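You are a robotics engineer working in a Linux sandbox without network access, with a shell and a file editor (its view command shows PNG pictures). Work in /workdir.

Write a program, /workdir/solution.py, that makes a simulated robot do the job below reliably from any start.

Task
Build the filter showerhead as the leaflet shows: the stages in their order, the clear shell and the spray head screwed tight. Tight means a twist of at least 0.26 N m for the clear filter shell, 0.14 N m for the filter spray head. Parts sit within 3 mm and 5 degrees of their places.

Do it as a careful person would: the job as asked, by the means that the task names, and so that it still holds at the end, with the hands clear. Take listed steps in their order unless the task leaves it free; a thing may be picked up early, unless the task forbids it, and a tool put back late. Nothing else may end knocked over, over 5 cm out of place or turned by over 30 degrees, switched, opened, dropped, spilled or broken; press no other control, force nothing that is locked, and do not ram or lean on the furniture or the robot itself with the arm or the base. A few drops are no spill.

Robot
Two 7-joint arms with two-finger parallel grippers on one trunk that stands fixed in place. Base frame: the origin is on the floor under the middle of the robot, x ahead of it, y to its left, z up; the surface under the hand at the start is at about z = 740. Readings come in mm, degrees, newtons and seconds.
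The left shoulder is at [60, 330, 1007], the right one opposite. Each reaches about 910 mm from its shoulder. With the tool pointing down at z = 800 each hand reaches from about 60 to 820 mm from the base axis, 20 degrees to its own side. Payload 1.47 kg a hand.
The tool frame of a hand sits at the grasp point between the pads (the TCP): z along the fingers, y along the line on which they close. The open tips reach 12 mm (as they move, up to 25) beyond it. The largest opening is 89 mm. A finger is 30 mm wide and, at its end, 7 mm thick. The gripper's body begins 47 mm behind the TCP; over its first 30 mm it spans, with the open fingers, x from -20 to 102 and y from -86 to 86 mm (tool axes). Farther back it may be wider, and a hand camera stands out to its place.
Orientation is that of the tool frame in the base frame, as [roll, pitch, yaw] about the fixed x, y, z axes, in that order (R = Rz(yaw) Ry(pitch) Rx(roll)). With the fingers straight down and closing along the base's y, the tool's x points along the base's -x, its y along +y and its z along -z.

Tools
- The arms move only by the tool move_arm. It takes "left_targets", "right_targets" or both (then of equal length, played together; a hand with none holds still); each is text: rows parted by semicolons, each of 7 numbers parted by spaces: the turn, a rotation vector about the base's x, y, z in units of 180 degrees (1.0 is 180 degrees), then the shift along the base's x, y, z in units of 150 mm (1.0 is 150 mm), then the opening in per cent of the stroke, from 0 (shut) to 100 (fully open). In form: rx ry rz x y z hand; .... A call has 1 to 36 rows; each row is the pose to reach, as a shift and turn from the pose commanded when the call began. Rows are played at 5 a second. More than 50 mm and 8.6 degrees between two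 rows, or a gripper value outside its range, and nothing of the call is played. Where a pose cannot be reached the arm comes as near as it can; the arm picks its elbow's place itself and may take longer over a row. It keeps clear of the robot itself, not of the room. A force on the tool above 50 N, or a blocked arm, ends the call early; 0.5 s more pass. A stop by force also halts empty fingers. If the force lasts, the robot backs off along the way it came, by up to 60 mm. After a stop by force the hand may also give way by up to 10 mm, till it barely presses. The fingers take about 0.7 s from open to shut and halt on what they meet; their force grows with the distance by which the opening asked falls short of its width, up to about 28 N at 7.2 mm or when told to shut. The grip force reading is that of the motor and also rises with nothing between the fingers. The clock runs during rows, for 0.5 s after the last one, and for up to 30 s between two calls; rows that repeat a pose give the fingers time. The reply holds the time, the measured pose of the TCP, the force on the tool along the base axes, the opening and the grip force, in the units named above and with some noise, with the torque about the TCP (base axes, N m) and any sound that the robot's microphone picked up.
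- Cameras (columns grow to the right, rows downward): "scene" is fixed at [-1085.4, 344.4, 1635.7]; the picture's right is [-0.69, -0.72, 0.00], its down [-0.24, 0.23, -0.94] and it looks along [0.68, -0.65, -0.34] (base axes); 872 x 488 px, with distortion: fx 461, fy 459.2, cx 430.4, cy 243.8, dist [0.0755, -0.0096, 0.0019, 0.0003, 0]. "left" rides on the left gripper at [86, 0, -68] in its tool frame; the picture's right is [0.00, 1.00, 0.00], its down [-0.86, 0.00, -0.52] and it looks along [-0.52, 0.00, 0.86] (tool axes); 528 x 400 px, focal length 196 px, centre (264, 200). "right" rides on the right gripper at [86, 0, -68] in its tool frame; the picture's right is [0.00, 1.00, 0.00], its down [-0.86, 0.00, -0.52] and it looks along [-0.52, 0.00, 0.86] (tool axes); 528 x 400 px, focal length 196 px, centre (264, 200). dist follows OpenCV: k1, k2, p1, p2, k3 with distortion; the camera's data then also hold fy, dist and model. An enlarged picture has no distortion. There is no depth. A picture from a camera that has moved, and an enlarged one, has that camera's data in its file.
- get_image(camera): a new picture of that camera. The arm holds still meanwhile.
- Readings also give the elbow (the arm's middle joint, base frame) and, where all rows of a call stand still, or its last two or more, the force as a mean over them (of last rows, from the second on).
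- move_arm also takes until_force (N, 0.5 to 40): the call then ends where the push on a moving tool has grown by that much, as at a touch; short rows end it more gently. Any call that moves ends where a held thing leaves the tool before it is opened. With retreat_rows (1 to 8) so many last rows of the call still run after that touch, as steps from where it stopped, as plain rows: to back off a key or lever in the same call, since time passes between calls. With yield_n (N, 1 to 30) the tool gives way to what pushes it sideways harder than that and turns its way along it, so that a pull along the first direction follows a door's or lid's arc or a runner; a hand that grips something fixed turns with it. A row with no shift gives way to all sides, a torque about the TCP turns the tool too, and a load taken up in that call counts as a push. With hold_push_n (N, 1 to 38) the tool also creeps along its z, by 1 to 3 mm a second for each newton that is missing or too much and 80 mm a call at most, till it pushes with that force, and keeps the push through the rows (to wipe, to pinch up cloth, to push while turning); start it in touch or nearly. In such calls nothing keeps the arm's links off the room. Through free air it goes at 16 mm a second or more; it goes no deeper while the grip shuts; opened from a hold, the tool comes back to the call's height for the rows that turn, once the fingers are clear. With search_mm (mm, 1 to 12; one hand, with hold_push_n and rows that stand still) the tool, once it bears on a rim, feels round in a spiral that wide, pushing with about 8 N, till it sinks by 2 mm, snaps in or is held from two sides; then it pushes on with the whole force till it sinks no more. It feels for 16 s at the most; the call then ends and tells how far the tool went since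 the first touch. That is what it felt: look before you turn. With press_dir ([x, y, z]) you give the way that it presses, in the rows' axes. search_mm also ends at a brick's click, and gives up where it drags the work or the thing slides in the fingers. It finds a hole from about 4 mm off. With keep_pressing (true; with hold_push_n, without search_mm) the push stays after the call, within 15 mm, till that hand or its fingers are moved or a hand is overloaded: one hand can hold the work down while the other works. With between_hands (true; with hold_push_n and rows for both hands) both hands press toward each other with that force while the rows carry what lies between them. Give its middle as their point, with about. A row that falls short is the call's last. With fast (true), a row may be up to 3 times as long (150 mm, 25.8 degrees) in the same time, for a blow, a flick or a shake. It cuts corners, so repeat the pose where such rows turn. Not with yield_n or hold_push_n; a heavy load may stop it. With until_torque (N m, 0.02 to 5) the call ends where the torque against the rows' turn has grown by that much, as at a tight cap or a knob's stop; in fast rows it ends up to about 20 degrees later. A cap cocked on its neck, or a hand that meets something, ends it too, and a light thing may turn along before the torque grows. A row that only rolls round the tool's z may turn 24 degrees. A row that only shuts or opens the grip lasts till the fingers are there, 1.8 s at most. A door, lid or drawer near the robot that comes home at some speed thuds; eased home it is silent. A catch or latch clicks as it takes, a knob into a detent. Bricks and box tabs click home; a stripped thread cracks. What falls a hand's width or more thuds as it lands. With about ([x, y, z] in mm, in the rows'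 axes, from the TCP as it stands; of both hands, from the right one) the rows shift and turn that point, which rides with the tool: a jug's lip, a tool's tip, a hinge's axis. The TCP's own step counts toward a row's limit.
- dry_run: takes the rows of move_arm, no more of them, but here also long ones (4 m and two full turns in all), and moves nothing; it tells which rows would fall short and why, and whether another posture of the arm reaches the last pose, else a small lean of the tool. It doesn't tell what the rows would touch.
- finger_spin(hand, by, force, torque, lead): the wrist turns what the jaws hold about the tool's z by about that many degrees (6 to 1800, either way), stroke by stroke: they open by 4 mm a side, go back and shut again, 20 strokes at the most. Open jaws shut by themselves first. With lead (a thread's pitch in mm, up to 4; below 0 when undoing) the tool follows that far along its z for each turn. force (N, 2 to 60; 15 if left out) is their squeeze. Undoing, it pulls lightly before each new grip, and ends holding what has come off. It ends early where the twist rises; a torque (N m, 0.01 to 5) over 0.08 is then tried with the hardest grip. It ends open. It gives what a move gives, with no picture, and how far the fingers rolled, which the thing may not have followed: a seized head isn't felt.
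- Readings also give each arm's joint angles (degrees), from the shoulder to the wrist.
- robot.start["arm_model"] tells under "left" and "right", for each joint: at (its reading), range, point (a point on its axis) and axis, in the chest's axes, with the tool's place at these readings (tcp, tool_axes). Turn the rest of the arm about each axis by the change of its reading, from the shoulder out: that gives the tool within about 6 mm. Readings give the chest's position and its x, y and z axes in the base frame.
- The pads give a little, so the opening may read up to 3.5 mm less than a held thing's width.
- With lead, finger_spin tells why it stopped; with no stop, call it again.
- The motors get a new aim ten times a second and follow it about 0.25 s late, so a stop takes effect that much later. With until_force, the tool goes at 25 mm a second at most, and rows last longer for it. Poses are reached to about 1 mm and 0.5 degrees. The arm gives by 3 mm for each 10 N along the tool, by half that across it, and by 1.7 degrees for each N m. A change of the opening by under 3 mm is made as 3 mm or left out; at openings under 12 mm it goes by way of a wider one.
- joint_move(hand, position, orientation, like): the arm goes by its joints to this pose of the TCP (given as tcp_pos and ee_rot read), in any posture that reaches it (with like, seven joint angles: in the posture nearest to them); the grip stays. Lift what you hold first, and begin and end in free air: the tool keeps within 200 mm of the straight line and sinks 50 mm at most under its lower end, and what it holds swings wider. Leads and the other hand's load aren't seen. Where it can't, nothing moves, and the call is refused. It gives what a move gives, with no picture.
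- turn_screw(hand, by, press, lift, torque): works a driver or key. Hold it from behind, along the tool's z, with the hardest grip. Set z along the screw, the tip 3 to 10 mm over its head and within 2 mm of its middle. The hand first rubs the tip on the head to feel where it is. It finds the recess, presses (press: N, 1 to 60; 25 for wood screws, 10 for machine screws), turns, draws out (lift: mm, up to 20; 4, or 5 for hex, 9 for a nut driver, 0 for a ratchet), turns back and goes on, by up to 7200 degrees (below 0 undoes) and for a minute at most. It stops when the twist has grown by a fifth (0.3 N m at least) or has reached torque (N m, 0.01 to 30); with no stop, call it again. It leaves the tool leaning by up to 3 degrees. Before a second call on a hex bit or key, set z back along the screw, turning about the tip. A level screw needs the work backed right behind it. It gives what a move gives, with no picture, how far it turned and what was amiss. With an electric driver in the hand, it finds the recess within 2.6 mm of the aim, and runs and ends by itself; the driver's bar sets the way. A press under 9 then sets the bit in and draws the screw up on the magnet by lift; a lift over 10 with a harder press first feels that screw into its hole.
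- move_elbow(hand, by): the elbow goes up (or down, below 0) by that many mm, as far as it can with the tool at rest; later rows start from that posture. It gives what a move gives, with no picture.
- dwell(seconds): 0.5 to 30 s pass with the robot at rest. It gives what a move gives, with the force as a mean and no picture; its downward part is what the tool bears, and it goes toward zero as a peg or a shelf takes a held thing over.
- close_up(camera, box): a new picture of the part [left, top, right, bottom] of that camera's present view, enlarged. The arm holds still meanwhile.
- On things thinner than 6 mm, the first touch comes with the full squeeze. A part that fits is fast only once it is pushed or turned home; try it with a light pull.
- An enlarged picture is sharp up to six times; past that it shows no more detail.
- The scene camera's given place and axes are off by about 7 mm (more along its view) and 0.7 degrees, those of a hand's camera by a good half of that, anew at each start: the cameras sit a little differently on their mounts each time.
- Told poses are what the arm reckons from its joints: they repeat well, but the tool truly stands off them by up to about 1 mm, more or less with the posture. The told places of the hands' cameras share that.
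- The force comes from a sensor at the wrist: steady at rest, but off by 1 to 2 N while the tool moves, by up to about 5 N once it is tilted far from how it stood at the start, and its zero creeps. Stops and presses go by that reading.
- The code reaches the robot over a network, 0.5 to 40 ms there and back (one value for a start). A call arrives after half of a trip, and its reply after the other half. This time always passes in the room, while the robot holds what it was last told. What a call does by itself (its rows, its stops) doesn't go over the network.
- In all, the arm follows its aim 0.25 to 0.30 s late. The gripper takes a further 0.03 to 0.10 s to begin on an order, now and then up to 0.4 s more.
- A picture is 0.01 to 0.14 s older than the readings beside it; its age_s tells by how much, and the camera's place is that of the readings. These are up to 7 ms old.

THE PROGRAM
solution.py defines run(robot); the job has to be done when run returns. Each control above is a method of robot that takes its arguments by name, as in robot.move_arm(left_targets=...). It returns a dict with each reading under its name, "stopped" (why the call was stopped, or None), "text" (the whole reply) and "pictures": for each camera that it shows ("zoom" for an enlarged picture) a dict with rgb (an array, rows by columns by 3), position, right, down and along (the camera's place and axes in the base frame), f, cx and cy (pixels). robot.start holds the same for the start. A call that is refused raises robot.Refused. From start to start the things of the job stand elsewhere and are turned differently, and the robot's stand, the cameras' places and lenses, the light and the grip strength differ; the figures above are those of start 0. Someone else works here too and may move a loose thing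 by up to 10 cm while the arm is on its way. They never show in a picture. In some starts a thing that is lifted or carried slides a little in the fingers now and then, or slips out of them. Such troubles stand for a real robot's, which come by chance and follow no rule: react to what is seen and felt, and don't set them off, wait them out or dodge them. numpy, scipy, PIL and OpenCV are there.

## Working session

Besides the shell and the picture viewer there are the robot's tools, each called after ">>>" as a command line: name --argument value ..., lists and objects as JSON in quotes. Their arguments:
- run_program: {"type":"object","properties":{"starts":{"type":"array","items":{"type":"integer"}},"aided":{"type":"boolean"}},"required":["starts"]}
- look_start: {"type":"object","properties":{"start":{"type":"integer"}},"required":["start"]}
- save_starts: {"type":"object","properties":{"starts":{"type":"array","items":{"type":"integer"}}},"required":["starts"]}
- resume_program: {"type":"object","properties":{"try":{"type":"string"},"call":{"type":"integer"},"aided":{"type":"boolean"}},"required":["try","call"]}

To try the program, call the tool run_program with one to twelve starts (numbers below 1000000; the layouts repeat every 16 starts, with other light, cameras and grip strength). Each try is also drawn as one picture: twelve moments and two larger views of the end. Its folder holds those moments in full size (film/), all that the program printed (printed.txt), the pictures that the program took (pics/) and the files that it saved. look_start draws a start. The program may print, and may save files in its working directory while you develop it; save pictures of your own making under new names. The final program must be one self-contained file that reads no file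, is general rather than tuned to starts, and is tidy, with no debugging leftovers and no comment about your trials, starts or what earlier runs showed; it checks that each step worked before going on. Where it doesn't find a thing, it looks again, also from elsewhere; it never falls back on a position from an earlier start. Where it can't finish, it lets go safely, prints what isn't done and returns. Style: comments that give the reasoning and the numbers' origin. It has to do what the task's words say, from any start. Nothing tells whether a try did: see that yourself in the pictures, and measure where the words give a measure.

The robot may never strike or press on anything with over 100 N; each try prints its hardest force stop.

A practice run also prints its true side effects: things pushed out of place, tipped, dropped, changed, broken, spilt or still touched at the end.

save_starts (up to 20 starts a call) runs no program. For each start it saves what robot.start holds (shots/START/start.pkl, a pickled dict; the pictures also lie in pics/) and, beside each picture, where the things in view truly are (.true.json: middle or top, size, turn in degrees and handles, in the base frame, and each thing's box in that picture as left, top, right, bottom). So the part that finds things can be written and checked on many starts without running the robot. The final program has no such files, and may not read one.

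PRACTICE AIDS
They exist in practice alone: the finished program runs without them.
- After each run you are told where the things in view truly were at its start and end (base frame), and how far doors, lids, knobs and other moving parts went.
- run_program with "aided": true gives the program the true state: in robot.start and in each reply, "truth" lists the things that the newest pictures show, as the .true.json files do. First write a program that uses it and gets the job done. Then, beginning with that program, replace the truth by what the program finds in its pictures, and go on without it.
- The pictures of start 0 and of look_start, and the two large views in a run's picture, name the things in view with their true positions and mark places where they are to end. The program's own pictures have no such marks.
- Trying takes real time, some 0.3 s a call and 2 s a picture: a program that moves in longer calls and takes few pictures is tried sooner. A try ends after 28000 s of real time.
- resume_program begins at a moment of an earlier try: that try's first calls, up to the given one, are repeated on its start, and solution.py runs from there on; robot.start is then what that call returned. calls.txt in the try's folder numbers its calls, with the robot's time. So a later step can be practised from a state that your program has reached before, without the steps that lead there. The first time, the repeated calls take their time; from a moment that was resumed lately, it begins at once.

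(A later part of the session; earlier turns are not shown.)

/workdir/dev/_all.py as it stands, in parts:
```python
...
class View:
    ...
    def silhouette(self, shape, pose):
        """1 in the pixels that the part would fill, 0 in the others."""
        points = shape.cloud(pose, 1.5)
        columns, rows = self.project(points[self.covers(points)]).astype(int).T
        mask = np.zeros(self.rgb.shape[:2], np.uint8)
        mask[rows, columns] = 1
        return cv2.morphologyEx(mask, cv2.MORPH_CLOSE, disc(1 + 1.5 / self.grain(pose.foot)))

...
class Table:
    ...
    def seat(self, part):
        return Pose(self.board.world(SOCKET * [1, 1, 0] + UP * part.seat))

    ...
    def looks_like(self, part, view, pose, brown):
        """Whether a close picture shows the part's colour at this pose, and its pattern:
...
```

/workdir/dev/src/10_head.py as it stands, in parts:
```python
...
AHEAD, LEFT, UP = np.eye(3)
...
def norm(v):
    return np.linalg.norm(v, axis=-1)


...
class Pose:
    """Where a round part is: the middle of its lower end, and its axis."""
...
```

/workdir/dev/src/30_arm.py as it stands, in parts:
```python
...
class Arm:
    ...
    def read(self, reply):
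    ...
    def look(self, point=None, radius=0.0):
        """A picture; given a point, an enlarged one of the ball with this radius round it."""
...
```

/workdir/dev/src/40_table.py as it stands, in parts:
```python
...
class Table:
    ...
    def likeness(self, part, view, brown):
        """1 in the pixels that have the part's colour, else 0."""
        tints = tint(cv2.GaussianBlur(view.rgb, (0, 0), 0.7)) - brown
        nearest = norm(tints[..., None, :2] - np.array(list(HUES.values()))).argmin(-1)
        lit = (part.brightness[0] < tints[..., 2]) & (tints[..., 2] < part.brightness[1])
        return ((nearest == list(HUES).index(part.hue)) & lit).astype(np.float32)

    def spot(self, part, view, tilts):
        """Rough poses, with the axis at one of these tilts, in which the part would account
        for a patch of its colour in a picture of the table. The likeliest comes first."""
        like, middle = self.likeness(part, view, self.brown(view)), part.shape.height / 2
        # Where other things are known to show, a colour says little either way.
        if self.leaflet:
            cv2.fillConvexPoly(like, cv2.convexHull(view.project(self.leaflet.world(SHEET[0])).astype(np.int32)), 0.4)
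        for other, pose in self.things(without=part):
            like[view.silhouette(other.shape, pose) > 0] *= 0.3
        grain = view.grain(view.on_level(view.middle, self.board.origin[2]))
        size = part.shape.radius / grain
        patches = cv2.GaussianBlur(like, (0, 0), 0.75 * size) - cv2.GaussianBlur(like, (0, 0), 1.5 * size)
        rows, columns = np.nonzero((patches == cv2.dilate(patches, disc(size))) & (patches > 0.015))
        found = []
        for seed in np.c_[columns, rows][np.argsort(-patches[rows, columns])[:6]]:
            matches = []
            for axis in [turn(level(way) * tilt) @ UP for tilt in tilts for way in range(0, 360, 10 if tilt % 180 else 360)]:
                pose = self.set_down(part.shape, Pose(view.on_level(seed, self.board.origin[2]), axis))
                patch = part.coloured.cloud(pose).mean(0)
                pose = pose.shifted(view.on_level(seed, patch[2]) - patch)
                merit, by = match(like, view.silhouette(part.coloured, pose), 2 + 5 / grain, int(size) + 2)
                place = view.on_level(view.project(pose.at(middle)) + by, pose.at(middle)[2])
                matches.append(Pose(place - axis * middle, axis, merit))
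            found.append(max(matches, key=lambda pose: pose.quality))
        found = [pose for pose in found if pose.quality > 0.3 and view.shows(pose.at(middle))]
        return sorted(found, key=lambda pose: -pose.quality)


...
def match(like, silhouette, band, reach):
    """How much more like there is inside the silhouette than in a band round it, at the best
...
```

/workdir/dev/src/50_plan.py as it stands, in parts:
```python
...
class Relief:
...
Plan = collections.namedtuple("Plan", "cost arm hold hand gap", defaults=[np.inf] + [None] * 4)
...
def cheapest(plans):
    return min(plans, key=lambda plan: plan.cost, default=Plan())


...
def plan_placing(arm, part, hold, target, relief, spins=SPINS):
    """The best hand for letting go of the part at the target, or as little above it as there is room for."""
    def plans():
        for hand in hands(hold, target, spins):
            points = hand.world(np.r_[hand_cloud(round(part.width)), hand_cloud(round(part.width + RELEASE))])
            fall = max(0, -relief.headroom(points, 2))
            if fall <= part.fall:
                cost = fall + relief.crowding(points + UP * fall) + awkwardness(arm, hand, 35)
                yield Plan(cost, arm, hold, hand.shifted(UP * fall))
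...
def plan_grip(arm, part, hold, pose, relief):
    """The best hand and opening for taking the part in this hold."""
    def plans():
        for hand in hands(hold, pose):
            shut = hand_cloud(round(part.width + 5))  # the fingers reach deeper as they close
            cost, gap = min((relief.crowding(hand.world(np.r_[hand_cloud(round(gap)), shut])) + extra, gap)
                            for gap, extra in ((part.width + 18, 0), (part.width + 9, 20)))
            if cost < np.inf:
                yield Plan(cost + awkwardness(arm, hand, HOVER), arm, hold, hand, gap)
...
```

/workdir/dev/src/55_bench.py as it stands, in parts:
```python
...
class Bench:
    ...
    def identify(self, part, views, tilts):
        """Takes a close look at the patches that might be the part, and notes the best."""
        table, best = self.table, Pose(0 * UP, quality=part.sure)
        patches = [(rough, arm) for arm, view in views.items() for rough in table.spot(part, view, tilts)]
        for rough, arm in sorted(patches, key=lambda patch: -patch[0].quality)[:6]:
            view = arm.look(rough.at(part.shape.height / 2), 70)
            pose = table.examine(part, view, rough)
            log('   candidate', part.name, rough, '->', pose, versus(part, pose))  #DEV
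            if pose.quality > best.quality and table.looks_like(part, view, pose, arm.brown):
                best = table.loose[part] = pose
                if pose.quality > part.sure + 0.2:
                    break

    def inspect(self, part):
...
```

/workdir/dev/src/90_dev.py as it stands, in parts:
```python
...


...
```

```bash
                keep = table.unhidden(view)
                poses = search(part.shape, view, [seat.shifted(UP * z) for z in np.arange(0, highest, 2)], grid(3, 1), keep=keep)
                for pose in sorted((fit(part.shape, view, pose, (0.3, 0.3, 3), 0.5, keep) for pose in poses[:3]), key=lambda pose: -pose.quality)[:1]:
                    log('STACK', part.name, pose.foot - seat.foot, pose, versus(part, pose))  #DEV
                    if pose.quality > part.sure and pose.foot[2] > seat.foot[2] - 2.5:
                        return pose.foot[2] - seat.foot[2]
        return None


E
cat > 60_job.py <<'E'
# ------------------------------------------------------------------- the job

TOUCH = 6  # N: well over the 2 N by which the force reading errs while the tool moves
SEATED = 2  # mm over its seat up to which a part counts as in its place; the task allows 3


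class Job(Bench):
    """The steps of the assembly."""

    def __init__(self, robot):
        super().__init__(robot)
        self.flat = None  # where a flat of the held base's foot faces, in the tool frame
        self.fast = []  # the parts that have been pressed or screwed home

    def build(self):
        self.prepare()
        self.survey(self.parts[len(self.table.built):])
        for part in self.parts[len(self.table.built):]:
            self.install(part)
            self.table.built.append(part)
            print(f"The {part.name} is in its place.")

    def install(self, part):
        """Does whatever the part still needs, until a look shows it seated."""
        for _ in range(9):
            try:
                height = None if part in self.table.loose else self.height_on_stack(part)
                if height is None:
                    self.pick(part)
                    self.insert(part)
                elif height < SEATED and (part in self.fast or not (part.thread or part.shape is SEAL)):
                    return
                elif part.thread:
                    self.take_from_above(part, height)
                    self.screw(part)
                else:
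                    self.press(part, height)
            except Failure as trouble:
                print(f"Trouble with the {part.name}: {trouble}.")
                self.let_go()
        raise Failure(f"the {part.name} can't be put in its place")

    def pick(self, part):
        table = self.table
        self.survey([part])
        if part not in table.loose:
            raise Failure("it isn't in sight")
        plan = plan_transfer(table, self.arms, part)
        if plan.cost == np.inf:
            raise Failure("there is no room to take it")
        arm = self.use(plan.arm)
        log('PLAN', part.name, arm.side, round(plan.cost), 'hold', part.holds.index(plan.hold), 'winding', round(arm.winding(plan.hand)), 'gap', plan.gap)  #DEV
        arm.gap = plan.gap
        self.travel(arm, plan.hand.shifted(UP * HOVER))
        pose, view = self.inspect(part)
        hand = aligned(plan.hand, plan.hold, pose)
        if part.shape is BASE:
            self.flat = find_flat(view, pose) @ hand.axes
        arm.settle(hand.shifted(UP * (HOVER - 10)))
        if arm.lower(hand.origin[2], TOUCH) > 2:
            raise Failure("the hand met something on its way down")
        there = fit(part.shape, arm.look_at(part.shape, pose), pose, (2, 2, 0.3), 0.3)
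        log('THERE', there.foot - pose.foot, there, versus(part, there))  #DEV
        if there.quality < 0.8 * part.sure:
            raise Failure("it is no longer between the fingers")
        arm.grip(0)
        held = arm.hand.local(there)
        arm.part, arm.hold = part, held.shifted(LEFT * (plan.hold.foot - held.foot))  # the fingers centre it
        del table.loose[part]
        if not self.holding():
            raise Failure("the fingers missed it")
        arm.shift(UP * 20, step=5)

    def holding(self):
        return self.arm.part and abs(self.arm.opening - self.arm.part.width) < 2.5

    def insert(self, part):
        """Carries the held part over the work and lowers it into its place, or onto the start of its thread."""
        arm, table = self.arm, self.table
        spins = SPINS
        if part.shape is BASE:
            spins = self.misturn(next(hands(arm.hold, table.seat(part)))) + np.arange(0, 360, 60)
        plan = plan_placing(arm, part, arm.hold, table.seat(part), Relief(table, table.built), spins)
        if plan.cost == np.inf:
            raise Failure("there is no room to put it in")
        fall = plan.hand.world(arm.hold).foot[2] - table.seat(part).foot[2]
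        rest, mouth = part.thread.length if part.thread else fall, table.top() - table.seat(part).foot[2]
        log('PLACING', part.name, round(plan.cost), 'winding', round(arm.winding(plan.hand)), 'fall', round(fall, 1))  #DEV
        self.locate_stack(plan.hand.shifted(UP * (mouth + 20 - fall)))

        def hand_at(height):
            hand = aligned(plan.hand, arm.hold, table.seat(part).shifted(UP * height))
            return hand.turned(UP * self.misturn(hand), table.seat(part).foot) if part.shape is BASE else hand

        self.travel(arm, hand_at(mouth + 20))
        for attempt in range(3):
            view = self.check_hold()
            if part.shape is BASE and attempt:
                self.flat = find_flat(view, arm.hand.world(arm.hold)) @ arm.hand.axes
            arm.settle(hand_at(mouth + 3))
            bottom = hand_at(rest).origin[2]
            beyond = 0 if fall else 2  # where the hand has room, it feels for the seat
            short = arm.lower(bottom - beyond, TOUCH, step=3) - beyond
            log('LOWERED', part.name, 'short', round(short, 1), versus(part, arm.hand.world(arm.hold)))  #DEV
            if short > 2.5:
                arm.shift(0 * UP, rest=1, hold_push_n=8, search_mm=3, press_dir=[0, 0, -1])
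                short = arm.hand.origin[2] - bottom
                log('SEARCHED', part.name, 'short', round(short, 1), versus(part, arm.hand.world(arm.hold)))  #DEV
            if short <= 2.5:
                break
            arm.move(arm.hand.shifted(UP * (hand_at(mouth + 20).origin[2] - arm.hand.origin[2])), step=8)
        else:
            raise Failure("it doesn't go in")
        if part.thread and angle(arm.hold.axis, -UP) < 5:
            self.screw(part)
        else:
            self.release()

    def misturn(self, hand):
        """By how much the hand has to turn for the flats of the base's foot to face the socket's."""
        return wrap(bearing(self.table.board.axes[:, 0]) + 30 - bearing(hand.axes @ self.flat), 60)

    def release(self):
        """Opens the fingers a little and lifts them off the part."""
        arm = self.arm
        top = arm.hand.world(arm.part.shape.cloud(arm.hold))[:, 2].max()
        arm.grip(arm.part.width + RELEASE)
        arm.part = None
        arm.shift(UP * (top + 5 - arm.hand.world(arm.cloud())[:, 2].min()), step=8)

    def press(self, part, height):
        """Pushes a ring home with the corners of the open pads, on two crossing diameters in turn,
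        and a third of the way at a time so that it doesn't cock. The hand leans to pass the tube."""
        arm, seat, gap = self.arm, self.table.seat(part), 2 * part.shape.radius - 6
        corners = hold(-40, (-16, 0, tip(gap)), part.shape.height)
        relief, points = Relief(self.table, self.table.built), hand_cloud(round(gap + 6))
        around = list(hands(corners, seat))
        costs = np.array([relief.crowding(hand.world(points)) + awkwardness(arm, hand, 90) for hand in around])
        spread = [abs(arm.winding(around[i]) - arm.winding(around[i - 6])) for i in range(len(around))]
        first = (costs + np.roll(costs, 6) + spread).argmin()  # six spins are a right angle
        if costs[first] + costs[first - 6] == np.inf:
            raise Failure("there is no room to press it home")
        arm.gap, over = gap, UP * (max(height, 14) + 6)
        self.travel(arm, around[first].shifted(over))
        left = []
        for k, share in enumerate((0.6, 0.3, -1, -1)):
            hand = around[first - 6 * (k % 2)]
            self.circle(hand.shifted(over), seat.foot)
            arm.settle(hand.shifted(over), 0.5)
            aim = max(height * share, -6) if share > 0 else -6  # the arm gives by 6 mm under this force
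            left.append(arm.lower(hand.origin[2] + aim, 18, step=3) + aim)
            arm.move(hand.shifted(over), step=10)
        log('PRESSED', np.array(left))  #DEV
        if max(left[2:]) > SEATED:
            raise Failure("it doesn't go home")
        self.fast.append(part)

    def circle(self, goal, about):
        """Turns the hand round an upright axis to the goal's heading."""
        arm = self.arm
        by = arm.sign * (arm.winding(goal) - arm.winding(arm.hand))
        way = [arm.hand.turned(UP * part, about) for part in np.linspace(0, by, int(abs(by) / 8) + 2)[1:]]
        arm.play([(turn_of(hand.axes @ arm.hand.axes.T), hand.origin - arm.hand.origin) for hand in way])

    def take_from_above(self, part, height):
        """Grips a part that stands on its thread, with the tool's z along its axis."""
        table, hold = self.table, part.holds[0]
        table.loose[part] = table.seat(part).shifted(UP * height)
        try:
            plan = cheapest(plan_grip(arm, part, hold, table.loose[part], Relief(table, [part] + table.built)) for arm in self.arms)
            if plan.cost == np.inf:
                raise Failure("there is no room to turn it")
            arm = self.use(plan.arm)
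            arm.gap = plan.gap
            self.travel(arm, plan.hand.shifted(UP * HOVER))
            pose = fit(part.shape, arm.look_at(part.shape, table.loose[part]), table.loose[part], (1, 1, 1), 0.3)
            log('ABOVE', pose.foot - table.loose[part].foot, pose, versus(part, pose))  #DEV
        finally:
            del table.loose[part]
        hand = aligned(plan.hand, hold, Pose(pose.at(part.shape.height / 2) - UP * part.shape.height / 2))
        arm.settle(hand.shifted(UP * (HOVER - 10)))
        if arm.lower(hand.origin[2], TOUCH) > 2:
            raise Failure("the hand met something on its way down")
        arm.part, arm.hold = part, hold

    def screw(self, part):
        """Turns the part clockwise, stroke by stroke over the wrist's whole range, and tightens it."""
        arm, thread = self.arm, part.thread
        begin, end = (285, 45) if arm.side == "left" else (5, 245)  # 55 degrees remain for tightening
        turned, zero = 0.0, arm.torque[2]
        try:
            while True:
                if arm.gap or arm.sign * (arm.winding(arm.hand) - end) < 8:
                    arm.grip(part.width + 12)
                    arm.settle(Frame(arm.hand.origin, tool(arm.sign * begin)), 0.5)
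                    zero = arm.torque[2]
                    arm.grip(0)
                before = arm.winding(arm.hand)
                steps = 4.0 * np.arange(1, min(30, round(abs(before - end) / 4)) + 1)
                met = arm.play([(-UP * by, -UP * thread.lead * by / 360) for by in steps], until_torque=thread.tight / 2)
                turned += abs(arm.winding(arm.hand) - before)
                if met:
                    break
                if turned > 360 * (thread.length + 3) / thread.lead or arm.force[2] > 20:
                    raise Failure("its thread doesn't take")
            twists = []
            while max(twists, default=0) < 1.8 * thread.tight and len(twists) < 45:
                arm.play([(-UP, 0 * UP)] * 3)
                twists.append(arm.torque[2] - zero)
            log('SCREWED', part.name, round(turned), 'zero', zero, np.array(twists), versus(part, self.table.seat(part)))  #DEV
        finally:
            self.release()
        if max(twists) < thread.tight + 0.06:
            raise Failure("it doesn't get tight")
        print(f"The {part.name} is tightened with {max(twists):.2f} N m.")
        self.fast.append(part)

    def let_go(self):
        """Leaves the hand empty: what it still holds is set down on a free spot of the board."""
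        arm, table, part = self.arm, self.table, self.arm.part
        if part and self.holding():
            relief = Relief(table)
            for spot in sorted(table.board.world(grid(220, 25, AHEAD * 0.55)), key=lambda spot: norm(spot - arm.hand.origin)):
                if relief.headroom(spot + grid(part.shape.radius + 8, 3), 15) > -0.5:
                    plan = plan_placing(arm, part, arm.hold, Pose(spot), relief)
                    if plan.cost < np.inf:
                        self.travel(arm, plan.hand.shifted(UP * 25))
                        arm.lower(plan.hand.origin[2] - 10, TOUCH)
                        break
            self.release()
        elif part:
            arm.grip(part.width + 2 * RELEASE)
            arm.part = None
            arm.shift(UP * HOVER, step=10)


def run(robot):
    job = Job(robot)
    try:
        job.build()
        print("The showerhead is built.")
    except (Failure, robot.Refused) as trouble:
        undone = [part.name for part in job.parts if part not in job.table.built] or ["all parts"]
        print(f"Stopped: {trouble}. Not in place: {', '.join(undone)}.")
    try:
        job.let_go()
        for arm in job.arms if job.table else ():
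            job.park(arm)
    except (Failure, robot.Refused) as trouble:
        print(f"The hands may not be clear: {trouble}.")
E
cat > 90_dev.py <<'E'


import pickle, sys, time, builtins, traceback
np.set_printoptions(suppress=True, precision=2, linewidth=250)
DEV = dict(n=0, truth={}, views=[], file=open('log.txt', 'w'), t=0, keep=True)


def log(*a):
    builtins.print(f"#{DEV['n']}", *a, file=DEV['file'], flush=True)


def print(*a):
    log('PRINT', *a)
    if 'is in its place' not in a[0]: builtins.print(f"#{DEV['n']}", *a)


def trace(a, r):
    extra = [l for l in r['text'].split('\n') if not l.startswith(('left_', 'right_', 'chest', 'time_s', 'head pan', 'stops so far', 'truth')) and 'joints allow' not in l]
    f = sys._getframe(2); names = []
    while f and len(names) < 4 and f.f_code.co_name not in ('run', 'install'):
        if f.f_code.co_name != 'play': names.append(f.f_code.co_name)
        f = f.f_back
    log(f"      {'<'.join(names)} {a.side[0]} t{r['time_s']} p{np.round(a.hand.origin,1)} w{a.winding(a.hand):.0f} tilt{angle(a.hand.axes[:,2],-UP):.0f} F{a.force} T{a.torque} op{a.opening} g{r[a.side+'_gripper_force']} q{a.joints.round().astype(int)}", *[e[:200] for e in extra])


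def versus(part, pose):
    n = part.name.split(); n = n[0] if n[-1] == 'stage' else n[-1]
    c = pose.at(part.shape.height / 2)
    ts = [t for k, t in DEV['truth'].items() if k.startswith(n)]
    if not ts: return ''
    t = min(ts, key=lambda t: norm(c - t['centre']))
    return f"ERR{np.round(c - t['centre'], 1)} true tilt {t['tilt']} yaw {t['yaw']}" + ('' if t['n'] == DEV['n'] else f" (of #{t['n']})")


class Spy:
    def __init__(s, robot):
        s._r = robot; s.start = robot.start; s.Refused = robot.Refused; s._note(robot.start)
    def _note(s, r):
        for t in r.get('truth') or []:
            n = t['name'].split()
            n = n[0] if n[-1] == 'stage' else n[-1]
            if n == 'screen': n += str(sum(u['name'] == t['name'] for u in r['truth'][:r['truth'].index(t)]))
            DEV['truth'][n] = dict(t, n=DEV['n'])
    def __getattr__(s, k):
        def f(**kw):
            DEV['n'] += 1
            r = getattr(s._r, k)(**kw); s._note(r); return r
        return f


def _names(d): return {p.name: (q.foot, q.axis) for p, q in d.items()}
_vi = View.__init__
def _init(s, pic, arm):
    _vi(s, pic, arm); s.n = DEV['n']; job = DEV['job']; t = job.table
    f = sys._getframe(2)
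    while f.f_code.co_name.startswith(('look', '<')): f = f.f_back
    part = f.f_locals.get('part') or arm.part
    log('      picture', len(DEV['views']), f.f_code.co_name, arm.side)
    DEV['views'].append(dict(n=s.n, side=arm.side, hand=(s.hand.origin, s.hand.axes, s.opening), mount=arm.mount_error, offset=arm.offset, brown=arm.brown,
        why=f.f_code.co_name, part=part and part.name, hold=arm.part and (arm.hold.foot, arm.hold.axis), truths=dict(DEV['truth']),
        board=t and (t.board.origin, t.board.axes), leaflet=t and t.leaflet and (t.leaflet.origin, t.leaflet.axes), loose=t and _names(t.loose), built=t and len(t.built)))
View.__init__ = _init
_ji = Job.__init__
def _jinit(s, robot): DEV['job'] = s; _ji(s, robot)
Job.__init__ = _jinit
_run = run
def run(robot):
    t = time.time()
    try: _run(Spy(robot))
    except Exception: print(traceback.format_exc())
    finally:
        pickle.dump(DEV['views'], open('views.pkl', 'wb'))
        builtins.print(DEV['n'], 'calls', len(DEV['views']), 'pictures', round(time.time() - t), 's, cpu', round(time.process_time()))
E
cat > ../build.sh <<'E'
# build.sh [final | extra dev files]
cd /workdir/dev
if [ "$1" = final ]; then cat src/[1-8]*.py | grep -v '#DEV' | python -c "
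import sys,re; print(re.sub(r'\n{4,}','\n\n\n',sys.stdin.read()).rstrip())" > ../solution.py
else cat src/*.py "$@" > ../solution.py; fi
python -m pyflakes ../solution.py 2>/dev/null || python -m py_compile ../solution.py
E
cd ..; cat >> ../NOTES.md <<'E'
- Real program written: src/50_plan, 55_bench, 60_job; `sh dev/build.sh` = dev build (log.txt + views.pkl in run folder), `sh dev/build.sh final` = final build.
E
sh build.sh; cat > t12.py <<'E'
from lib import *
import time,_all
_all.log=lambda *a:0
W=pickle.load(open('frames.pkl','rb'))
K=kit(['cotton','copper','carbon','mineral'])
for n in map(int,sys.argv[1:]):
    r=Fake(n); arms=Arm(r,'left'),Arm(r,'right'); T=truth(n); V=cdata(n)
    tb=Table(W[n][0]); tb.leaflet=W[n][1]
    for p,k in zip(K,'base seal screen0 cotton copper carbon mineral screen1 shell restrictor head'.split()):
        t=T[k]; c=np.array(t['centre'],float); P=Pose(c-UP*p.shape.height/2)
        v=min(V[4:-1],key=lambda v:norm(c-v.info['truth']['centre']))
        if k=='shell':
            P=max([q for h in V[2:4] for q in tb.spot(p,h,p.tilts[:1]) if norm(q.at(55)-c)<20],key=lambda q:q.quality); P=tb.examine(p,v,P)
        elif t['tilt']>2: P=tb.examine(p,v,P); print('   tilted',k,t['tilt'],angle(P.axis,UP).round(1),P.at(7)-c,P.quality)
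        tb.loose[p]=P
    if n==8: tb.built=K[:1]; del tb.loose[K[0]]
    t=time.time(); out=[]
    for p in K[len(tb.built):]:
        pl=plan_transfer(tb,arms,p)
        out.append(f"{p.name[:5]}:"+(f"{pl.arm.side[0]}{pl.cost:.0f}/h{p.holds.index(pl.hold)}/w{pl.arm.winding(pl.hand):.0f}"+('n' if pl.gap<p.width+10 else '') if pl.cost<np.inf else 'NONE'))
        del tb.loose[p]; tb.built.append(p)
    print(n,*out,round(time.time()-t))
E
sed -i "s/if 'trace(' not in l)/if 'trace(' not in l)/; s/^open('\/workdir\/dev\/_all.py','w').write(_src)/open('\/workdir\/dev\/_all.py','w').write(_src+'\\\\nlog=print\\\\nversus=lambda *a:\"\"\\\\n')/" lib.py; head -4 lib.py; python t12.py 0 1 2 3 4 5 6 7 8 9 10 11 12 13 14 15
```

```text
import pickle,json,glob,os,sys
_src=''.join(''.join(l for l in open(f) if 'trace(' not in l) for f in sorted(glob.glob('/workdir/dev/src/[1-8]*.py')))
open('/workdir/dev/_all.py','w').write(_src+'\nlog=print\nversus=lambda *a:""\n')
from _all import *
Still running in the background as job /tmp/bash_jobs.1000/12c323919621 (pid 4992).
```

```bash
cat /tmp/bash_jobs.1000/12c323919621/stdout /tmp/bash_jobs.1000/12c323919621/stderr; top -bn1 | head -12; kill -- -$(cat /tmp/bash_jobs.1000/12c323919621/pid); cd /workdir/dev; OMP_NUM_THREADS=1 OPENBLAS_NUM_THREADS=1 timeout 300 python -m cProfile -s cumtime t12.py 6 | head -40
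```

```text
import pickle,json,glob,os,sys
_src=''.join(''.join(l for l in open(f) if 'trace(' not in l) for f in sorted(glob.glob('/workdir/dev/src/[1-8]*.py')))
open('/workdir/dev/_all.py','w').write(_src+'\nlog=print\nversus=lambda *a:""\n')
from _all import *
top - 04:50:34 up  5:26,  0 users,  load average: 1.02, 0.94, 0.70
Tasks: 84 total, 2 running, 82 sleep, 0 d-sleep, 0 stopped, 0 zombie
%Cpu(s): 51.2 us,  0.0 sy,  0.0 ni, 43.9 id,  0.0 wa,  0.0 hi,  0.0 si,  4.9 st 
MiB Mem :   3984.7 total,   3568.3 free,    458.3 used,    163.7 buff/cache     
MiB Swap:      0.0 total,      0.0 free,      0.0 used.   3526.4 avail Mem 

  PID USER      PR  NI    VIRT    RES    SHR S  %CPU  %MEM     TIME+ COMMAND
 5008 agent     20   0  625360 234612  59324 R 103.8   5.7   9:36.55 python3.13
    1 root      10 -10   65996  13512  10036 S   0.0   0.3   1:05.92 process_a+
    2 root      20   0       0      0      0 S   0.0   0.0   0:00.02 kthreadd
    3 root      20   0       0      0      0 S   0.0   0.0   0:00.00 pool_work+
    4 root       0 -20       0      0      0 I   0.0   0.0   0:00.00 kworker/R+
6 base:r23/h0/w90 seal:l118/h0/w90 lower:l35/h0/w90 cotto:r33/h0/w90 coppe:l24/h0/w300 carbo:r24/h0/w45 miner:l20/h0/w90 upper:r24/h0/w90 shell:r109/h8/w123 restr:r35/h0/w30 spray:l19/h0/w90 50
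         15698691 function calls (15637490 primitive calls) in 54.946 seconds

   Ordered by: cumulative time

   ncalls  tottime  percall  cumtime  percall filename:lineno(function)
    529/1    0.007    0.000   54.994   54.994 {built-in method builtins.exec}
        1    0.016    0.016   54.994   54.994 t12.py:1(<module>)
       11    0.001    0.000   49.526    4.502 _all.py:954(plan_transfer)
57309/13223    0.128    0.000   47.996    0.004 {built-in method builtins.min}
   263/11    0.001    0.000   47.992    4.363 _all.py:907(cheapest)
      135    0.004    0.000   47.991    0.355 _all.py:958(plans)
      124    0.001    0.000   25.476    0.205 _all.py:942(plan_grip)
     2100    0.046    0.000   25.464    0.012 _all.py:944(plans)
     4866    0.089    0.000   24.452    0.005 _all.py:924(awkwardness)
     4866    0.098    0.000   23.747    0.005 _all.py:529(strain)
     8655    2.152    0.000   23.523    0.003 _all.py:512(posture)
      128    0.001    0.000   22.500    0.176 _all.py:930(plan_placing)
     3018    0.419    0.000   22.485    0.007 _all.py:932(plans)
    38440    7.865    0.000   17.507    0.000 _all.py:893(headroom)
     8842    0.058    0.000   16.134    0.002 _all.py:897(crowding)
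    34380    0.089    0.000   15.998    0.000 _all.py:899(<genexpr>)
     8928    0.065    0.000   12.752    0.001 _all.py:947(<genexpr>)
    40396    2.675    0.000    9.416    0.000 _all.py:47(turn_of)
    38858    7.596    0.000    9.262    0.000 _all.py:890(cells)
    40396    3.469    0.000    5.009    0.000 _all.py:496(forward)
    66330    1.492    0.000    4.969    0.000 numeric.py:1556(cross)
        2    0.024    0.012    3.240    1.620 _all.py:807(spot)
   198990    0.874    0.000    3.123    0.000 numeric.py:1482(moveaxis)
       72    0.008    0.000    3.075    0.043 __init__.py:1(<module>)
    40396    1.453    0.000    2.839    0.000 numeric.py:2373(isclose)
    82930    1.942    0.000    2.441    0.000 _index_tricks_impl.py:344(__getitem__)
    13695    0.102    0.000    2.364    0.000 _all.py:60(basis)
    20258    2.351    0.000    2.362    0.000 _all.py:111(world)
     6300    0.164    0.000    2.344    0.000 _all.py:911(hands)
    40396    1.419    0.000    2.070    0.000 _linalg.py:1689(svd)
   398029    1.206    0.000    1.849    0.000 numeric.py:1420(normalize_axis_tuple)
   316123    1.827    0.000    1.827    0.000 {method 'reduce' of 'numpy.ufunc' objects}
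       22    0.311    0.014    1.532    0.070 _all.py:871(__init__)
      432    0.340    0.001    1.307    0.003 _all.py:850(match)
```

```bash
cd /workdir/dev; python - <<'E'
s=open('src/50_plan.py').read()
s=s[:s.index("\n    def plans():\n        for arm, (rank")]+'''    best = Plan()
    for rank, hold in enumerate(part.holds):
        for arm in arms:
            placing = plan_placing(arm, part, hold, table.seat(part), around_seat)
            if placing.cost < best.cost:
                grip = plan_grip(arm, part, hold, table.loose[part], around_part)
                best = cheapest([best, grip._replace(cost=grip.cost + placing.cost + 2 * rank)])
        if best.cost < 50:  # the later holds lean, which alone costs about that much
            break
    return best


'''
open('src/50_plan.py','w').write(s)
E
sh build.sh
```

```text
(no output)
```

>>> run_program --starts '[6]' --aided true

```text
start 6: the program ran to its end; ended at 93 s after 73 calls; force stops 0; side effects: none; picture: runs/037_start6/film.png
truly, at the start (base frame, mm): shower filter base middle [340.0, 6.0, 809.0], turned -81.0 degrees; filter housing seal middle [359.0, 84.0, 757.0], turned -90.0 degrees; steel filter screen middle [359.0, 175.0, 758.0], turned -90.0 degrees; cotton filter stage middle [578.0, -199.0, 755.0], turned -50.0 degrees; copper filter stage middle [507.0, 267.0, 747.0], turned 11.0 degrees; carbon filter stage middle [386.0, -134.0, 755.0], turned 153.0 degrees; mineral filter stage middle [477.0, 158.0, 755.0], turned 78.0 degrees; steel filter screen middle [359.0, -255.0, 758.0], turned -90.0 degrees; flow restrictor middle [438.0, -137.0, 757.0], turned -26.0 degrees; clear filter shell middle [566.0, -114.0, 776.0], turned -123.0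 degrees; filter spray head middle [586.0, 222.0, 780.0], turned -98.0 degrees; brown work board middle [444.0, -40.0, 752.0], turned -90.0 degrees; shower filter leaflet middle [749.0, -10.0, 873.0], turned -93.0 degrees
truly, at the end (base frame, mm): shower filter base middle [340.0, 6.0, 809.0], turned -81.0 degrees; filter housing seal middle [359.0, 84.0, 757.0], turned -90.0 degrees; steel filter screen middle [359.0, 175.0, 758.0], turned -90.0 degrees; cotton filter stage middle [578.0, -199.0, 755.0], turned -50.0 degrees; copper filter stage middle [507.0, 267.0, 747.0], turned 11.0 degrees; carbon filter stage middle [386.0, -134.0, 755.0], turned 153.0 degrees; mineral filter stage middle [477.0, 158.0, 755.0], turned 78.0 degrees; steel filter screen middle [359.0, -255.0, 758.0], turned -90.0 degrees; flow restrictor middle [438.0, -137.0, 757.0], turned -26.0 degrees; clear filter shell middle [566.0, -114.0, 776.0], turned -123.0 degrees; filter spray head middle [586.0, 222.0, 780.0], turned -98.0 degrees
#73 Traceback (most recent call last):
  File "solution.py", line 1530, in run
    try: _run(Spy(robot))
         ~~~~^^^^^^^^^^^^
  File "solution.py", line 1451, in run
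    job.build()
    ~~~~~~~~~^^
  File "solution.py", line 1230, in build
    self.install(part)
    ~~~~~~~~~~~~^^^^^^
  File "solution.py", line 1240, in install
    self.pick(part)
    ~~~~~~~~~^^^^^^
  File "solution.py", line 1256, in pick
    self.survey([part])
    ~~~~~~~~~~~^^^^^^^^
  File "solution.py", line 1125, in survey
    if any(table.still_there(part, view, arm.brown) for arm, view in views.items())}
       ~~~^^^^^^^^^^^^^^^^^^^^^^^^^^^^^^^^^^^^^^^^^^^^^^^^^^^^^^^^^^^^^^^^^^^^^^^^^
  File "solution.py", line 1125, in <genexpr>
    if any(table.still_there(part, view, arm.brown) for arm, view in views.items())}
           ^^^^^^^^^^^^^^^^^
AttributeError: 'Table' object has no attribute 'still_there'

73 calls 44 pictures 118 s, cpu 21
```

```bash
cd /workdir/dev; python - <<'E'
s=open('src/40_table.py').read()
s=s.replace('''    def spot(self''','''    def still_there(self, part, view, brown):
        """Whether a picture of the table shows the part's colour where it was last seen."""
        grain = view.grain(self.loose[part].foot)
        merit, by = match(self.likeness(part, view, brown), view.silhouette(part.coloured, self.loose[part]), 2 + 5 / grain, 8)
        if merit: log('   still', part.name, round(merit, 2), round(norm(by) * grain, 1))  #DEV
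        return merit > 0.3 and norm(by) * grain < 4

    def spot(self''')
open('src/40_table.py','w').write(s)
E
sh build.sh; cut -c1-260 ../runs/037_start6/log.txt | grep -v picture
```

```text
#0       __init__<__init__<__init__<_jinit l t0.0 p[ 372.7  274.7 1074.6] w0 tilt0 F[0. 0. 0.] T[0. 0. 0.] op88.8 g0.1 q[  80  -52  -43  126  -33   96 -134]
#0       __init__<__init__<__init__<_jinit r t0.0 p[ 384.2  -73.3 1063.4] w-0 tilt0 F[0. 0. 0.] T[0. 0. 0.] op88.8 g0.1 q[  41  -13   -2  115   -1   78 -141]
#1       move<find_board<prepare<build l t3.2 p[ 480.9  295.2 1088.6] w90 tilt28 F[-0.1  0.3 -0.2] T[-0.09 -0.01  0.01] op88.8 g0.1 q[ 71 -32 -64 112  -1  78 -80]
#2       unwind<find_board<prepare<build l t5.6 p[ 480.7  295.  1088.7] w90 tilt28 F[ 0.2  0.5 -0.2] T[-0.09  0.03 -0.01] op88.8 g0.1 q[ -11  -10    0  111   28   85 -104]
#3       move<find_board<prepare<build r t8.7 p[ 479.2 -295.9 1087.9] w90 tilt28 F[-0.4 -0.2 -0.5] T[ 0.06 -0.05 -0.02] op88.8 g0.2 q[  17  -11  -25  112   23   83 -101]
#4       unwind<find_board<prepare<build r t10.0 p[ 478.9 -295.5 1087.9] w90 tilt28 F[-0.2  0.1 -0.4] T[ 0.02 -0.03 -0.01] op88.8 g0.1 q[ -10  -10    0  111   28   85 -104]
#6    frame [450. -50. 748.] 0.0 82 0.87
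#7       move<travel<park<use l t13.7 p[ 329.9  430.4 1067.3] w60 tilt0 F[0.1 0.1 0. ] T[-0.01  0.01  0.01] op88.8 g0.0 q[ -12  -38   -6  133   -3   85 -137]
#8       move<travel<read_steps<prepare r t17.4 p[ 523.1  -51.  1194.2] w0 tilt25 F[0. 0. 0.] T[0.01 0.   0.02] op88.8 g0.0 q[  14   -2   23   90  -15   72 -141]
#9    frame [655.6  -6.7 740. ] -2.6 64 0.72
#9    panels [ 0.01 -0.03 -0.34] [ 0.4  -0.58 -0.91] [-0.    0.01 -1.29] [-0.5   0.35 -0.81]
#10       move<travel<park<use r t21.3 p[ 329.7 -429.9 1067.8] w60 tilt0 F[-0.4  0.   0. ] T[ 0.   -0.06  0.  ] op88.8 g0.1 q[  -8  -38   -8  133   -5   85 -134]
#11       move<travel<vantage<calibrate l t24.7 p[ 476.3  -16.6 1063.4] w90 tilt30 F[ 0.1  0.4 -0.4] T[-0.1   0.03  0.  ] op88.8 g0.1 q[  5   0  26 109  30  59 -72]
#13       move<travel<vantage<calibrate l t27.6 p[429.5 -66.9 919.5] w20 tilt0 F[0.2 0.  0.2] T[0.   0.05 0.  ] op88.8 g0.1 q[  16   19   35  104  -13   60 -104]
#15       move<travel<vantage<calibrate l t30.4 p[475.8  18.9 981.7] w90 tilt10 F[0.  0.  0.1] T[-0.01  0.01  0.02] op88.8 g0.0 q[ 19  15  24  96 -14  78 -43]
#17       move<travel<vantage<calibrate l t32.8 p[578.6  74.3 896.6] w135 tilt20 F[ 0.2 -0.1 -0.2] T[0.   0.02 0.01] op88.8 g0.1 q[  8  15  17 118   6  29 -25]
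#19       move<travel<vantage<calibrate l t35.6 p[ 351.4 -153.9  896.5] w135 tilt20 F[ 0.3  0.  -0.3] T[-0.03  0.04  0.01] op88.8 g0.1 q[ 39  12  21 122 -20  29  30]
#21       move<travel<vantage<calibrate l t37.8 p[ 409.6  -48.4 1082.8] w180 tilt10 F[ 0.2 -0.1  0. ] T[0.   0.03 0.01] op88.8 g0.1 q[34  2 17 98 -8 74 52]
#23       move<travel<vantage<calibrate l t40.6 p[491.   -5.7 919.9] w250 tilt1 F[-0.1 -0.2 -0.1] T[ 0.02 -0.01  0.  ] op88.8 g0.0 q[ 31  17   8 103  -3  61 110]
#25       move<travel<vantage<calibrate l t43.8 p[452.4 -45.9 925. ] w170 tilt25 F[ 0.2 -0.1 -0.3] T[0.01 0.   0.01] op88.8 g0.0 q[ 33   6  14 125 -30  33  60]
#26 CAL left 8 [ -1.23   1.67   2.39  -0.33  -0.05   0.23 469.34 -39.77 763.23] [0.27 0.24 0.23 0.11 0.12 0.19 0.09 0.2 ]
#27       move<travel<park<use l t47.9 p[ 329.9  429.6 1068.5] w60 tilt0 F[ 0.1 -0.2 -0.3] T[ 0.01  0.02 -0.01] op88.8 g0.0 q[  33  -49  -34  132  -24   92 -112]
#28       unwind<park<use<prepare l t49.6 p[ 329.8  429.1 1068. ] w60 tilt0 F[ 0.1 -0.1 -0.1] T[0.01 0.02 0.01] op88.8 g0.2 q[ -19  -37   -1  133   -1   85 -140]
#29       move<travel<vantage<calibrate r t52.6 p[ 474.6  -83.7 1062. ] w90 tilt30 F[-0.4 -0.4 -0.1] T[ 0.06 -0.06 -0.02] op88.8 g0.0 q[  6  -9  12 117  34  66 -85]
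#31       move<travel<vantage<calibrate r t55.6 p[430.2 -34.1 920.4] w20 tilt0 F[ 0.1 -0.6 -0.3] T[0.09 0.01 0.01] op88.8 g0.1 q[  17    4   22  121   -2   56 -120]
#33       move<travel<vantage<calibrate r t58.4 p[ 474.2 -118.8  980.8] w90 tilt10 F[-0.4 -0.2  0.1] T[ 0.02 -0.07  0.02] op88.8 g0.1 q[ 14   3  17 111 -10  72 -55]
#35       move<travel<vantage<calibrate r t60.7 p[351.   53.8 896.5] w135 tilt20 F[-0.3 -0.1  0.1] T[ 0.01 -0.05  0.  ] op88.8 g0.0 q[ 22  -3  31 140  -3  23  12]
#37       move<travel<vantage<calibrate r t63.7 p[ 578.8 -173.4  897.4] w135 tilt20 F[-0.4 -0.1  0.2] T[ 0.01 -0.06  0.  ] op88.8 g0.2 q[  6   9   9 125  17  31 -44]
#39       move<travel<vantage<calibrate r t66.3 p[ 408.1  -49.1 1083.1] w180 tilt10 F[-0.1 -0.6  0.1] T[ 0.08 -0.03  0.02] op88.8 g0.1 q[ 10 -14  28 113   0  72  38]
#41       move<travel<vantage<calibrate r t69.1 p[492.2 -95.3 918.8] w250 tilt0 F[-0.3 -0.1  0. ] T[ 0.01 -0.05  0.  ] op88.8 g0.2 q[  3   8  26 117  -4  56 101]
#43       move<travel<vantage<calibrate r t72.2 p[452.5 -53.1 925.6] w170 tilt25 F[0.1 0.2 0. ] T[-0.03  0.01  0.  ] op88.8 g0.0 q[  9  -8  28 140 -18  26  43]
#44 CAL right 8 [  0.01  -1.76   1.72  -0.05   0.11  -0.12 469.16 -40.22 763.98] [0.2  0.12 0.14 0.24 0.19 0.26 0.05 0.13]
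#45       move<travel<survey<build r t75.5 p[ 444.  -335.2 1087.8] w90 tilt28 F[-0.2 -0.5 -0.2] T[ 0.08 -0.03 -0.01] op88.8 g0.0 q[ 36 -22 -44 116  13  84 -97]
#46       move<travel<survey<build l t77.6 p[ 444.7  254.7 1088.1] w90 tilt28 F[-0.2 -0.2 -0.7] T[-0.03 -0.01  0.01] op88.8 g0.0 q[ -13  -18    7  118   30   84 -102]
#48    frame [444.25 -39.99 747.61] 0.0 72 0.93
#49    candidate spray head [585.8 222.4 747.6] ax[0. 0. 1.] q0.94 -> [585.9 221.9 747.9] ax[-0.  0.  1.] q0.47 ERR[-0.1 -0.1  0.4] true tilt 0 yaw -98.0
#49      like 0.93 speckle 0.155
#50    candidate spray head [345.9  21.3 747.6] ax[0. 0. 1.] q0.73 -> [347.4  20.3 747.5] ax[0. 0. 1.] q0.31 ERR[-238.6 -201.7   -0. ] true tilt 0 yaw -98.0
#51    candidate spray head [ 562.6 -207.5  747.6] ax[0. 0. 1.] q0.60 -> [ 559.2 -203.6  747.5] ax[ 0. -0.  1.] q0.18 ERR[ -26.8 -425.6    0. ] true tilt 0 yaw -98.0
#52    candidate spray head [348.4 -19.9 747.6] ax[0. 0. 1.] q0.58 -> [346.2 -15.5 747.6] ax[ 0. -0.  1.] q0.27 ERR[-239.8 -237.5    0.1] true tilt 0 yaw -98.0
#53    candidate spray head [ 545.2 -144.8  747.6] ax[0. 0. 1.] q0.57 -> [ 553.8 -140.   747.7] ax[-0. -0.  1.] q0.20 ERR[ -32.2 -362.     0.2] true tilt 0 yaw -98.0
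#54    candidate spray head [375.5 175.  755.6] ax[0. 0. 1.] q0.56 -> [375.8 175.2 755.6] ax[0. 0. 1.] q0.15 ERR[-210.2  -46.8    8.1] true tilt 0 yaw -98.0
#55    candidate lower screen [359.4 174.3 755.6] ax[0. 0. 1.] q0.98 -> [358.9 175.  755.2] ax[-0. -0.  1.] q0.84 ERR[-0.1  0.  -0.8] true tilt 0 yaw -90.0
#55      like 0.98 speckle 0.476
#56    candidate upper screen [ 358.2 -254.5  755.6] ax[0. 0. 1.] q0.98 -> [ 358.8 -254.9  755.2] ax[-0.  0.  1.] q0.69 ERR[-0.2  0.1 -0.8] true tilt 0 yaw -90.0
#56      like 0.92 speckle 0.628
#57    candidate upper screen [ 579.4 -196.8  747.6] ax[0. 0. 1.] q0.95 -> [ 580.7 -195.7  747.8] ax[-0. -0.  1.] q0.64 ERR[221.7  59.3  -8.2] true tilt 0 yaw -90.0
#58    candidate upper screen [328.2  18.6 747.6] ax[0. 0. 1.] q0.65 -> [335.   11.4 747.6] ax[0. 0. 1.] q0.29 ERR[ -24.  -163.6   -8.4] true tilt 0 yaw -90.0
#59    candidate upper screen [590.5 -89.1 747.6] ax[0. 0. 1.] q0.55 -> [582.8 -85.4 747.6] ax[ 0. -0.  1.] q0.26 ERR[223.8 169.6  -8.4] true tilt 0 yaw -90.0
#60    candidate upper screen [598.9 -50.4 747.6] ax[0. 0. 1.] q0.54 -> [595.8 -49.9 747.6] ax[0. 0. 1.] q0.25 ERR[236.8 205.1  -8.4] true tilt 0 yaw -90.0
#61    candidate upper screen [215.7 169.5 739.6] ax[0. 0. 1.] q0.54 -> [212.7 170.2 739.6] ax[ 0. -0.  1.] q0.21 ERR[-146.3   -4.8  -16.4] true tilt 0 yaw -90.0
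#62    candidate shell [591.2 -65.1 777.4] ax[-0.5  -0.87 -0.02] q0.82 -> [595.5 -67.  776.9] ax[-0.55 -0.84 -0.02] q0.76 ERR[-0.8  0.5 -0. ] true tilt 92 yaw -123.0
#62      like 0.89 speckle 0.033
#63    candidate base [338.8   6.2 747.6] ax[0. 0. 1.] q0.68 -> [340.1   5.6 747.6] ax[0. 0. 1.] q0.77 ERR[ 0.1 -0.4 -0.4] true tilt 0 yaw -81.0
#63      like 0.94 speckle 0.031
#64    candidate seal [358.8  84.9 754.6] ax[0. 0. 1.] q0.95 -> [359.1  84.4 754.4] ax[-0. -0.  1.] q0.86 ERR[ 0.1  0.4 -0.5] true tilt 0 yaw -90.0
#64      like 1.0 speckle 0.127
#65    candidate cotton stage [ 577.9 -197.9  747.6] ax[0. 0. 1.] q0.93 -> [ 577.7 -198.4  747.4] ax[0. 0. 1.] q0.91 ERR[-0.3  0.6 -0.6] true tilt 0 yaw -50.0
#65      like 1.0 speckle 0.089
#66    candidate copper stage [507.6 266.8 739.6] ax[0. 0. 1.] q0.92 -> [507.3 267.2 739.3] ax[-0. -0.  1.] q0.73 ERR[ 0.3  0.2 -0.7] true tilt 0 yaw 11.0
#66      like 1.0 speckle 0.358
#67    candidate carbon stage [ 384.6 -134.4  747.6] ax[0. 0. 1.] q0.84 -> [ 385.6 -133.9  747.6] ax[0. 0. 1.] q0.89 ERR[-0.4  0.1 -0.4] true tilt 0 yaw 153.0
#67      like 0.96 speckle 0.187
#68    candidate mineral stage [477.1 158.4 747.6] ax[0. 0. 1.] q0.96 -> [477.2 158.  747.5] ax[-0.  0.  1.] q0.80 ERR[ 0.2 -0.  -0.5] true tilt 0 yaw 78.0
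#68      like 0.96 speckle 0.297
#69    candidate restrictor [ 437.4 -136.1  747.6] ax[0. 0. 1.] q0.96 -> [ 437.6 -136.9  747.6] ax[-0. -0.  1.] q0.87 ERR[-0.4  0.1 -0.4] true tilt 0 yaw -26.0
#69      like 1.0 speckle 0.186
#70       move<travel<survey<pick r t91.7 p[ 443.9 -334.8 1087.7] w90 tilt28 F[-0.4 -0.2  0.1] T[ 0.01 -0.06 -0.01] op88.8 g0.1 q[ 36 -22 -44 116  12  83 -97]
#71       move<travel<survey<pick l t92.8 p[ 445.2  255.9 1088.5] w90 tilt28 F[ 0.   0.1 -0.4] T[-0.05  0.    0.01] op88.8 g0.1 q[ -13  -18    6  119   30   84 -102]
#73    frame [444.25 -39.99 747.61] -0.17 72 0.93
#73 PRINT Traceback (most recent call last):
  File "solution.py", line 1530, in run
    try: _run(Spy(robot))
         ~~~~^^^^^^^^^^^^
  File "solution.py", line 1451, in run
    job.build()
    ~~~~~~~~~^^
  File "solution.py", line 1230, in build
    self.install(part)
    ~~~~~~~~~~~~^^^^^^
  File "solution.py", line 1240, in install
    self.pick(part)
    ~~~~~~~~~^^^^^^
  File "solution.py", line 1256, in pick
    self.survey([part])
    ~~~~~~~~~~~^^^^^^^^
  File "solution.py", line 1125, in survey
    if any(table.still_there(part, view, arm.brown) for arm, view in views.items())}
       ~~~^^^^^^^^^^^^^^^^^^^^^^^^^^^^^^^^^^^^^^^^^^^^^^^^^^^^^^^^^^^^^^^^^^^^^^^^^
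  File "solution.py", line 1125, in <genexpr>
    if any(table.still_there(part, view, arm.brown) for arm, view in views.items())}
           ^^^^^^^^^^^^^^^^^
AttributeError: 'Table' object has no attribute 'still_there'
```

```bash
cd /workdir/dev; python - <<'E'
s=open('src/55_bench.py').read()
s=s.replace('''        table, best = self.table, Pose(0 * UP, quality=part.sure)
''','''        table, best_patch, best_fit = self.table, 0, part.sure
''')
s=s.replace('''[:6]:
            view = arm.look(rough''','''[:6]:
            if rough.quality < best_patch - 0.15:
                break
            view = arm.look(rough''')
s=s.replace('''            if pose.quality > best.quality and table.looks_like(part, view, pose, arm.brown):
                best = table.loose[part] = pose
                if pose.quality > part.sure + 0.2:
                    break
''','''            if pose.quality > best_fit and table.looks_like(part, view, pose, arm.brown):
                table.loose[part], best_patch, best_fit = pose, rough.quality, pose.quality
''')
open('src/55_bench.py','w').write(s)
E
sh build.sh
```

```text
(no output)
```

>>> run_program --starts '[6]' --aided true

```text
start 6: the program ran to its end; ended at 476 s after 286 calls; force stops 0; side effects: none; picture: runs/038_start6/film.png
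truly, at the start (base frame, mm): shower filter base middle [340.0, 6.0, 809.0], turned -81.0 degrees; filter housing seal middle [359.0, 84.0, 757.0], turned -90.0 degrees; steel filter screen middle [359.0, 175.0, 758.0], turned -90.0 degrees; cotton filter stage middle [578.0, -199.0, 755.0], turned -50.0 degrees; copper filter stage middle [507.0, 267.0, 747.0], turned 11.0 degrees; carbon filter stage middle [386.0, -134.0, 755.0], turned 153.0 degrees; mineral filter stage middle [477.0, 158.0, 755.0], turned 78.0 degrees; steel filter screen middle [359.0, -255.0, 758.0], turned -90.0 degrees; flow restrictor middle [438.0, -137.0, 757.0], turned -26.0 degrees; clear filter shell middle [566.0, -114.0, 776.0], turned -123.0 degrees; filter spray head middle [586.0, 222.0, 780.0], turned -98.0 degrees; brown work board middle [444.0, -40.0, 752.0], turned -90.0 degrees; shower filter leaflet middle [749.0, -10.0, 873.0], turned -93.0 degrees
truly, at the end (base frame, mm): shower filter base middle [465.0, -39.0, 810.0], turned -90.0 degrees; filter housing seal middle [359.0, 84.0, 757.0], turned -90.0 degrees; steel filter screen middle [359.0, 175.0, 758.0], turned -90.0 degrees; cotton filter stage middle [578.0, -199.0, 755.0], turned -50.0 degrees; copper filter stage middle [507.0, 267.0, 747.0], turned 11.0 degrees; carbon filter stage middle [386.0, -134.0, 755.0], turned 153.0 degrees; mineral filter stage middle [477.0, 158.0, 755.0], turned 78.0 degrees; steel filter screen middle [359.0, -255.0, 758.0], turned -90.0 degrees; flow restrictor middle [438.0, -137.0, 757.0], turned -26.0 degrees; clear filter shell middle [578.0, -123.0, 776.0], turned -37.0 degrees; filter spray head middle [586.0, 222.0, 780.0], turned -98.0 degrees
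#285 Stopped: the base can't be put in its place. Not in place: base, seal, lower screen, cotton stage, copper stage, carbon stage, mineral stage, upper screen, shell, restrictor, spray head.
286 calls 58 pictures 538 s, cpu 39
```

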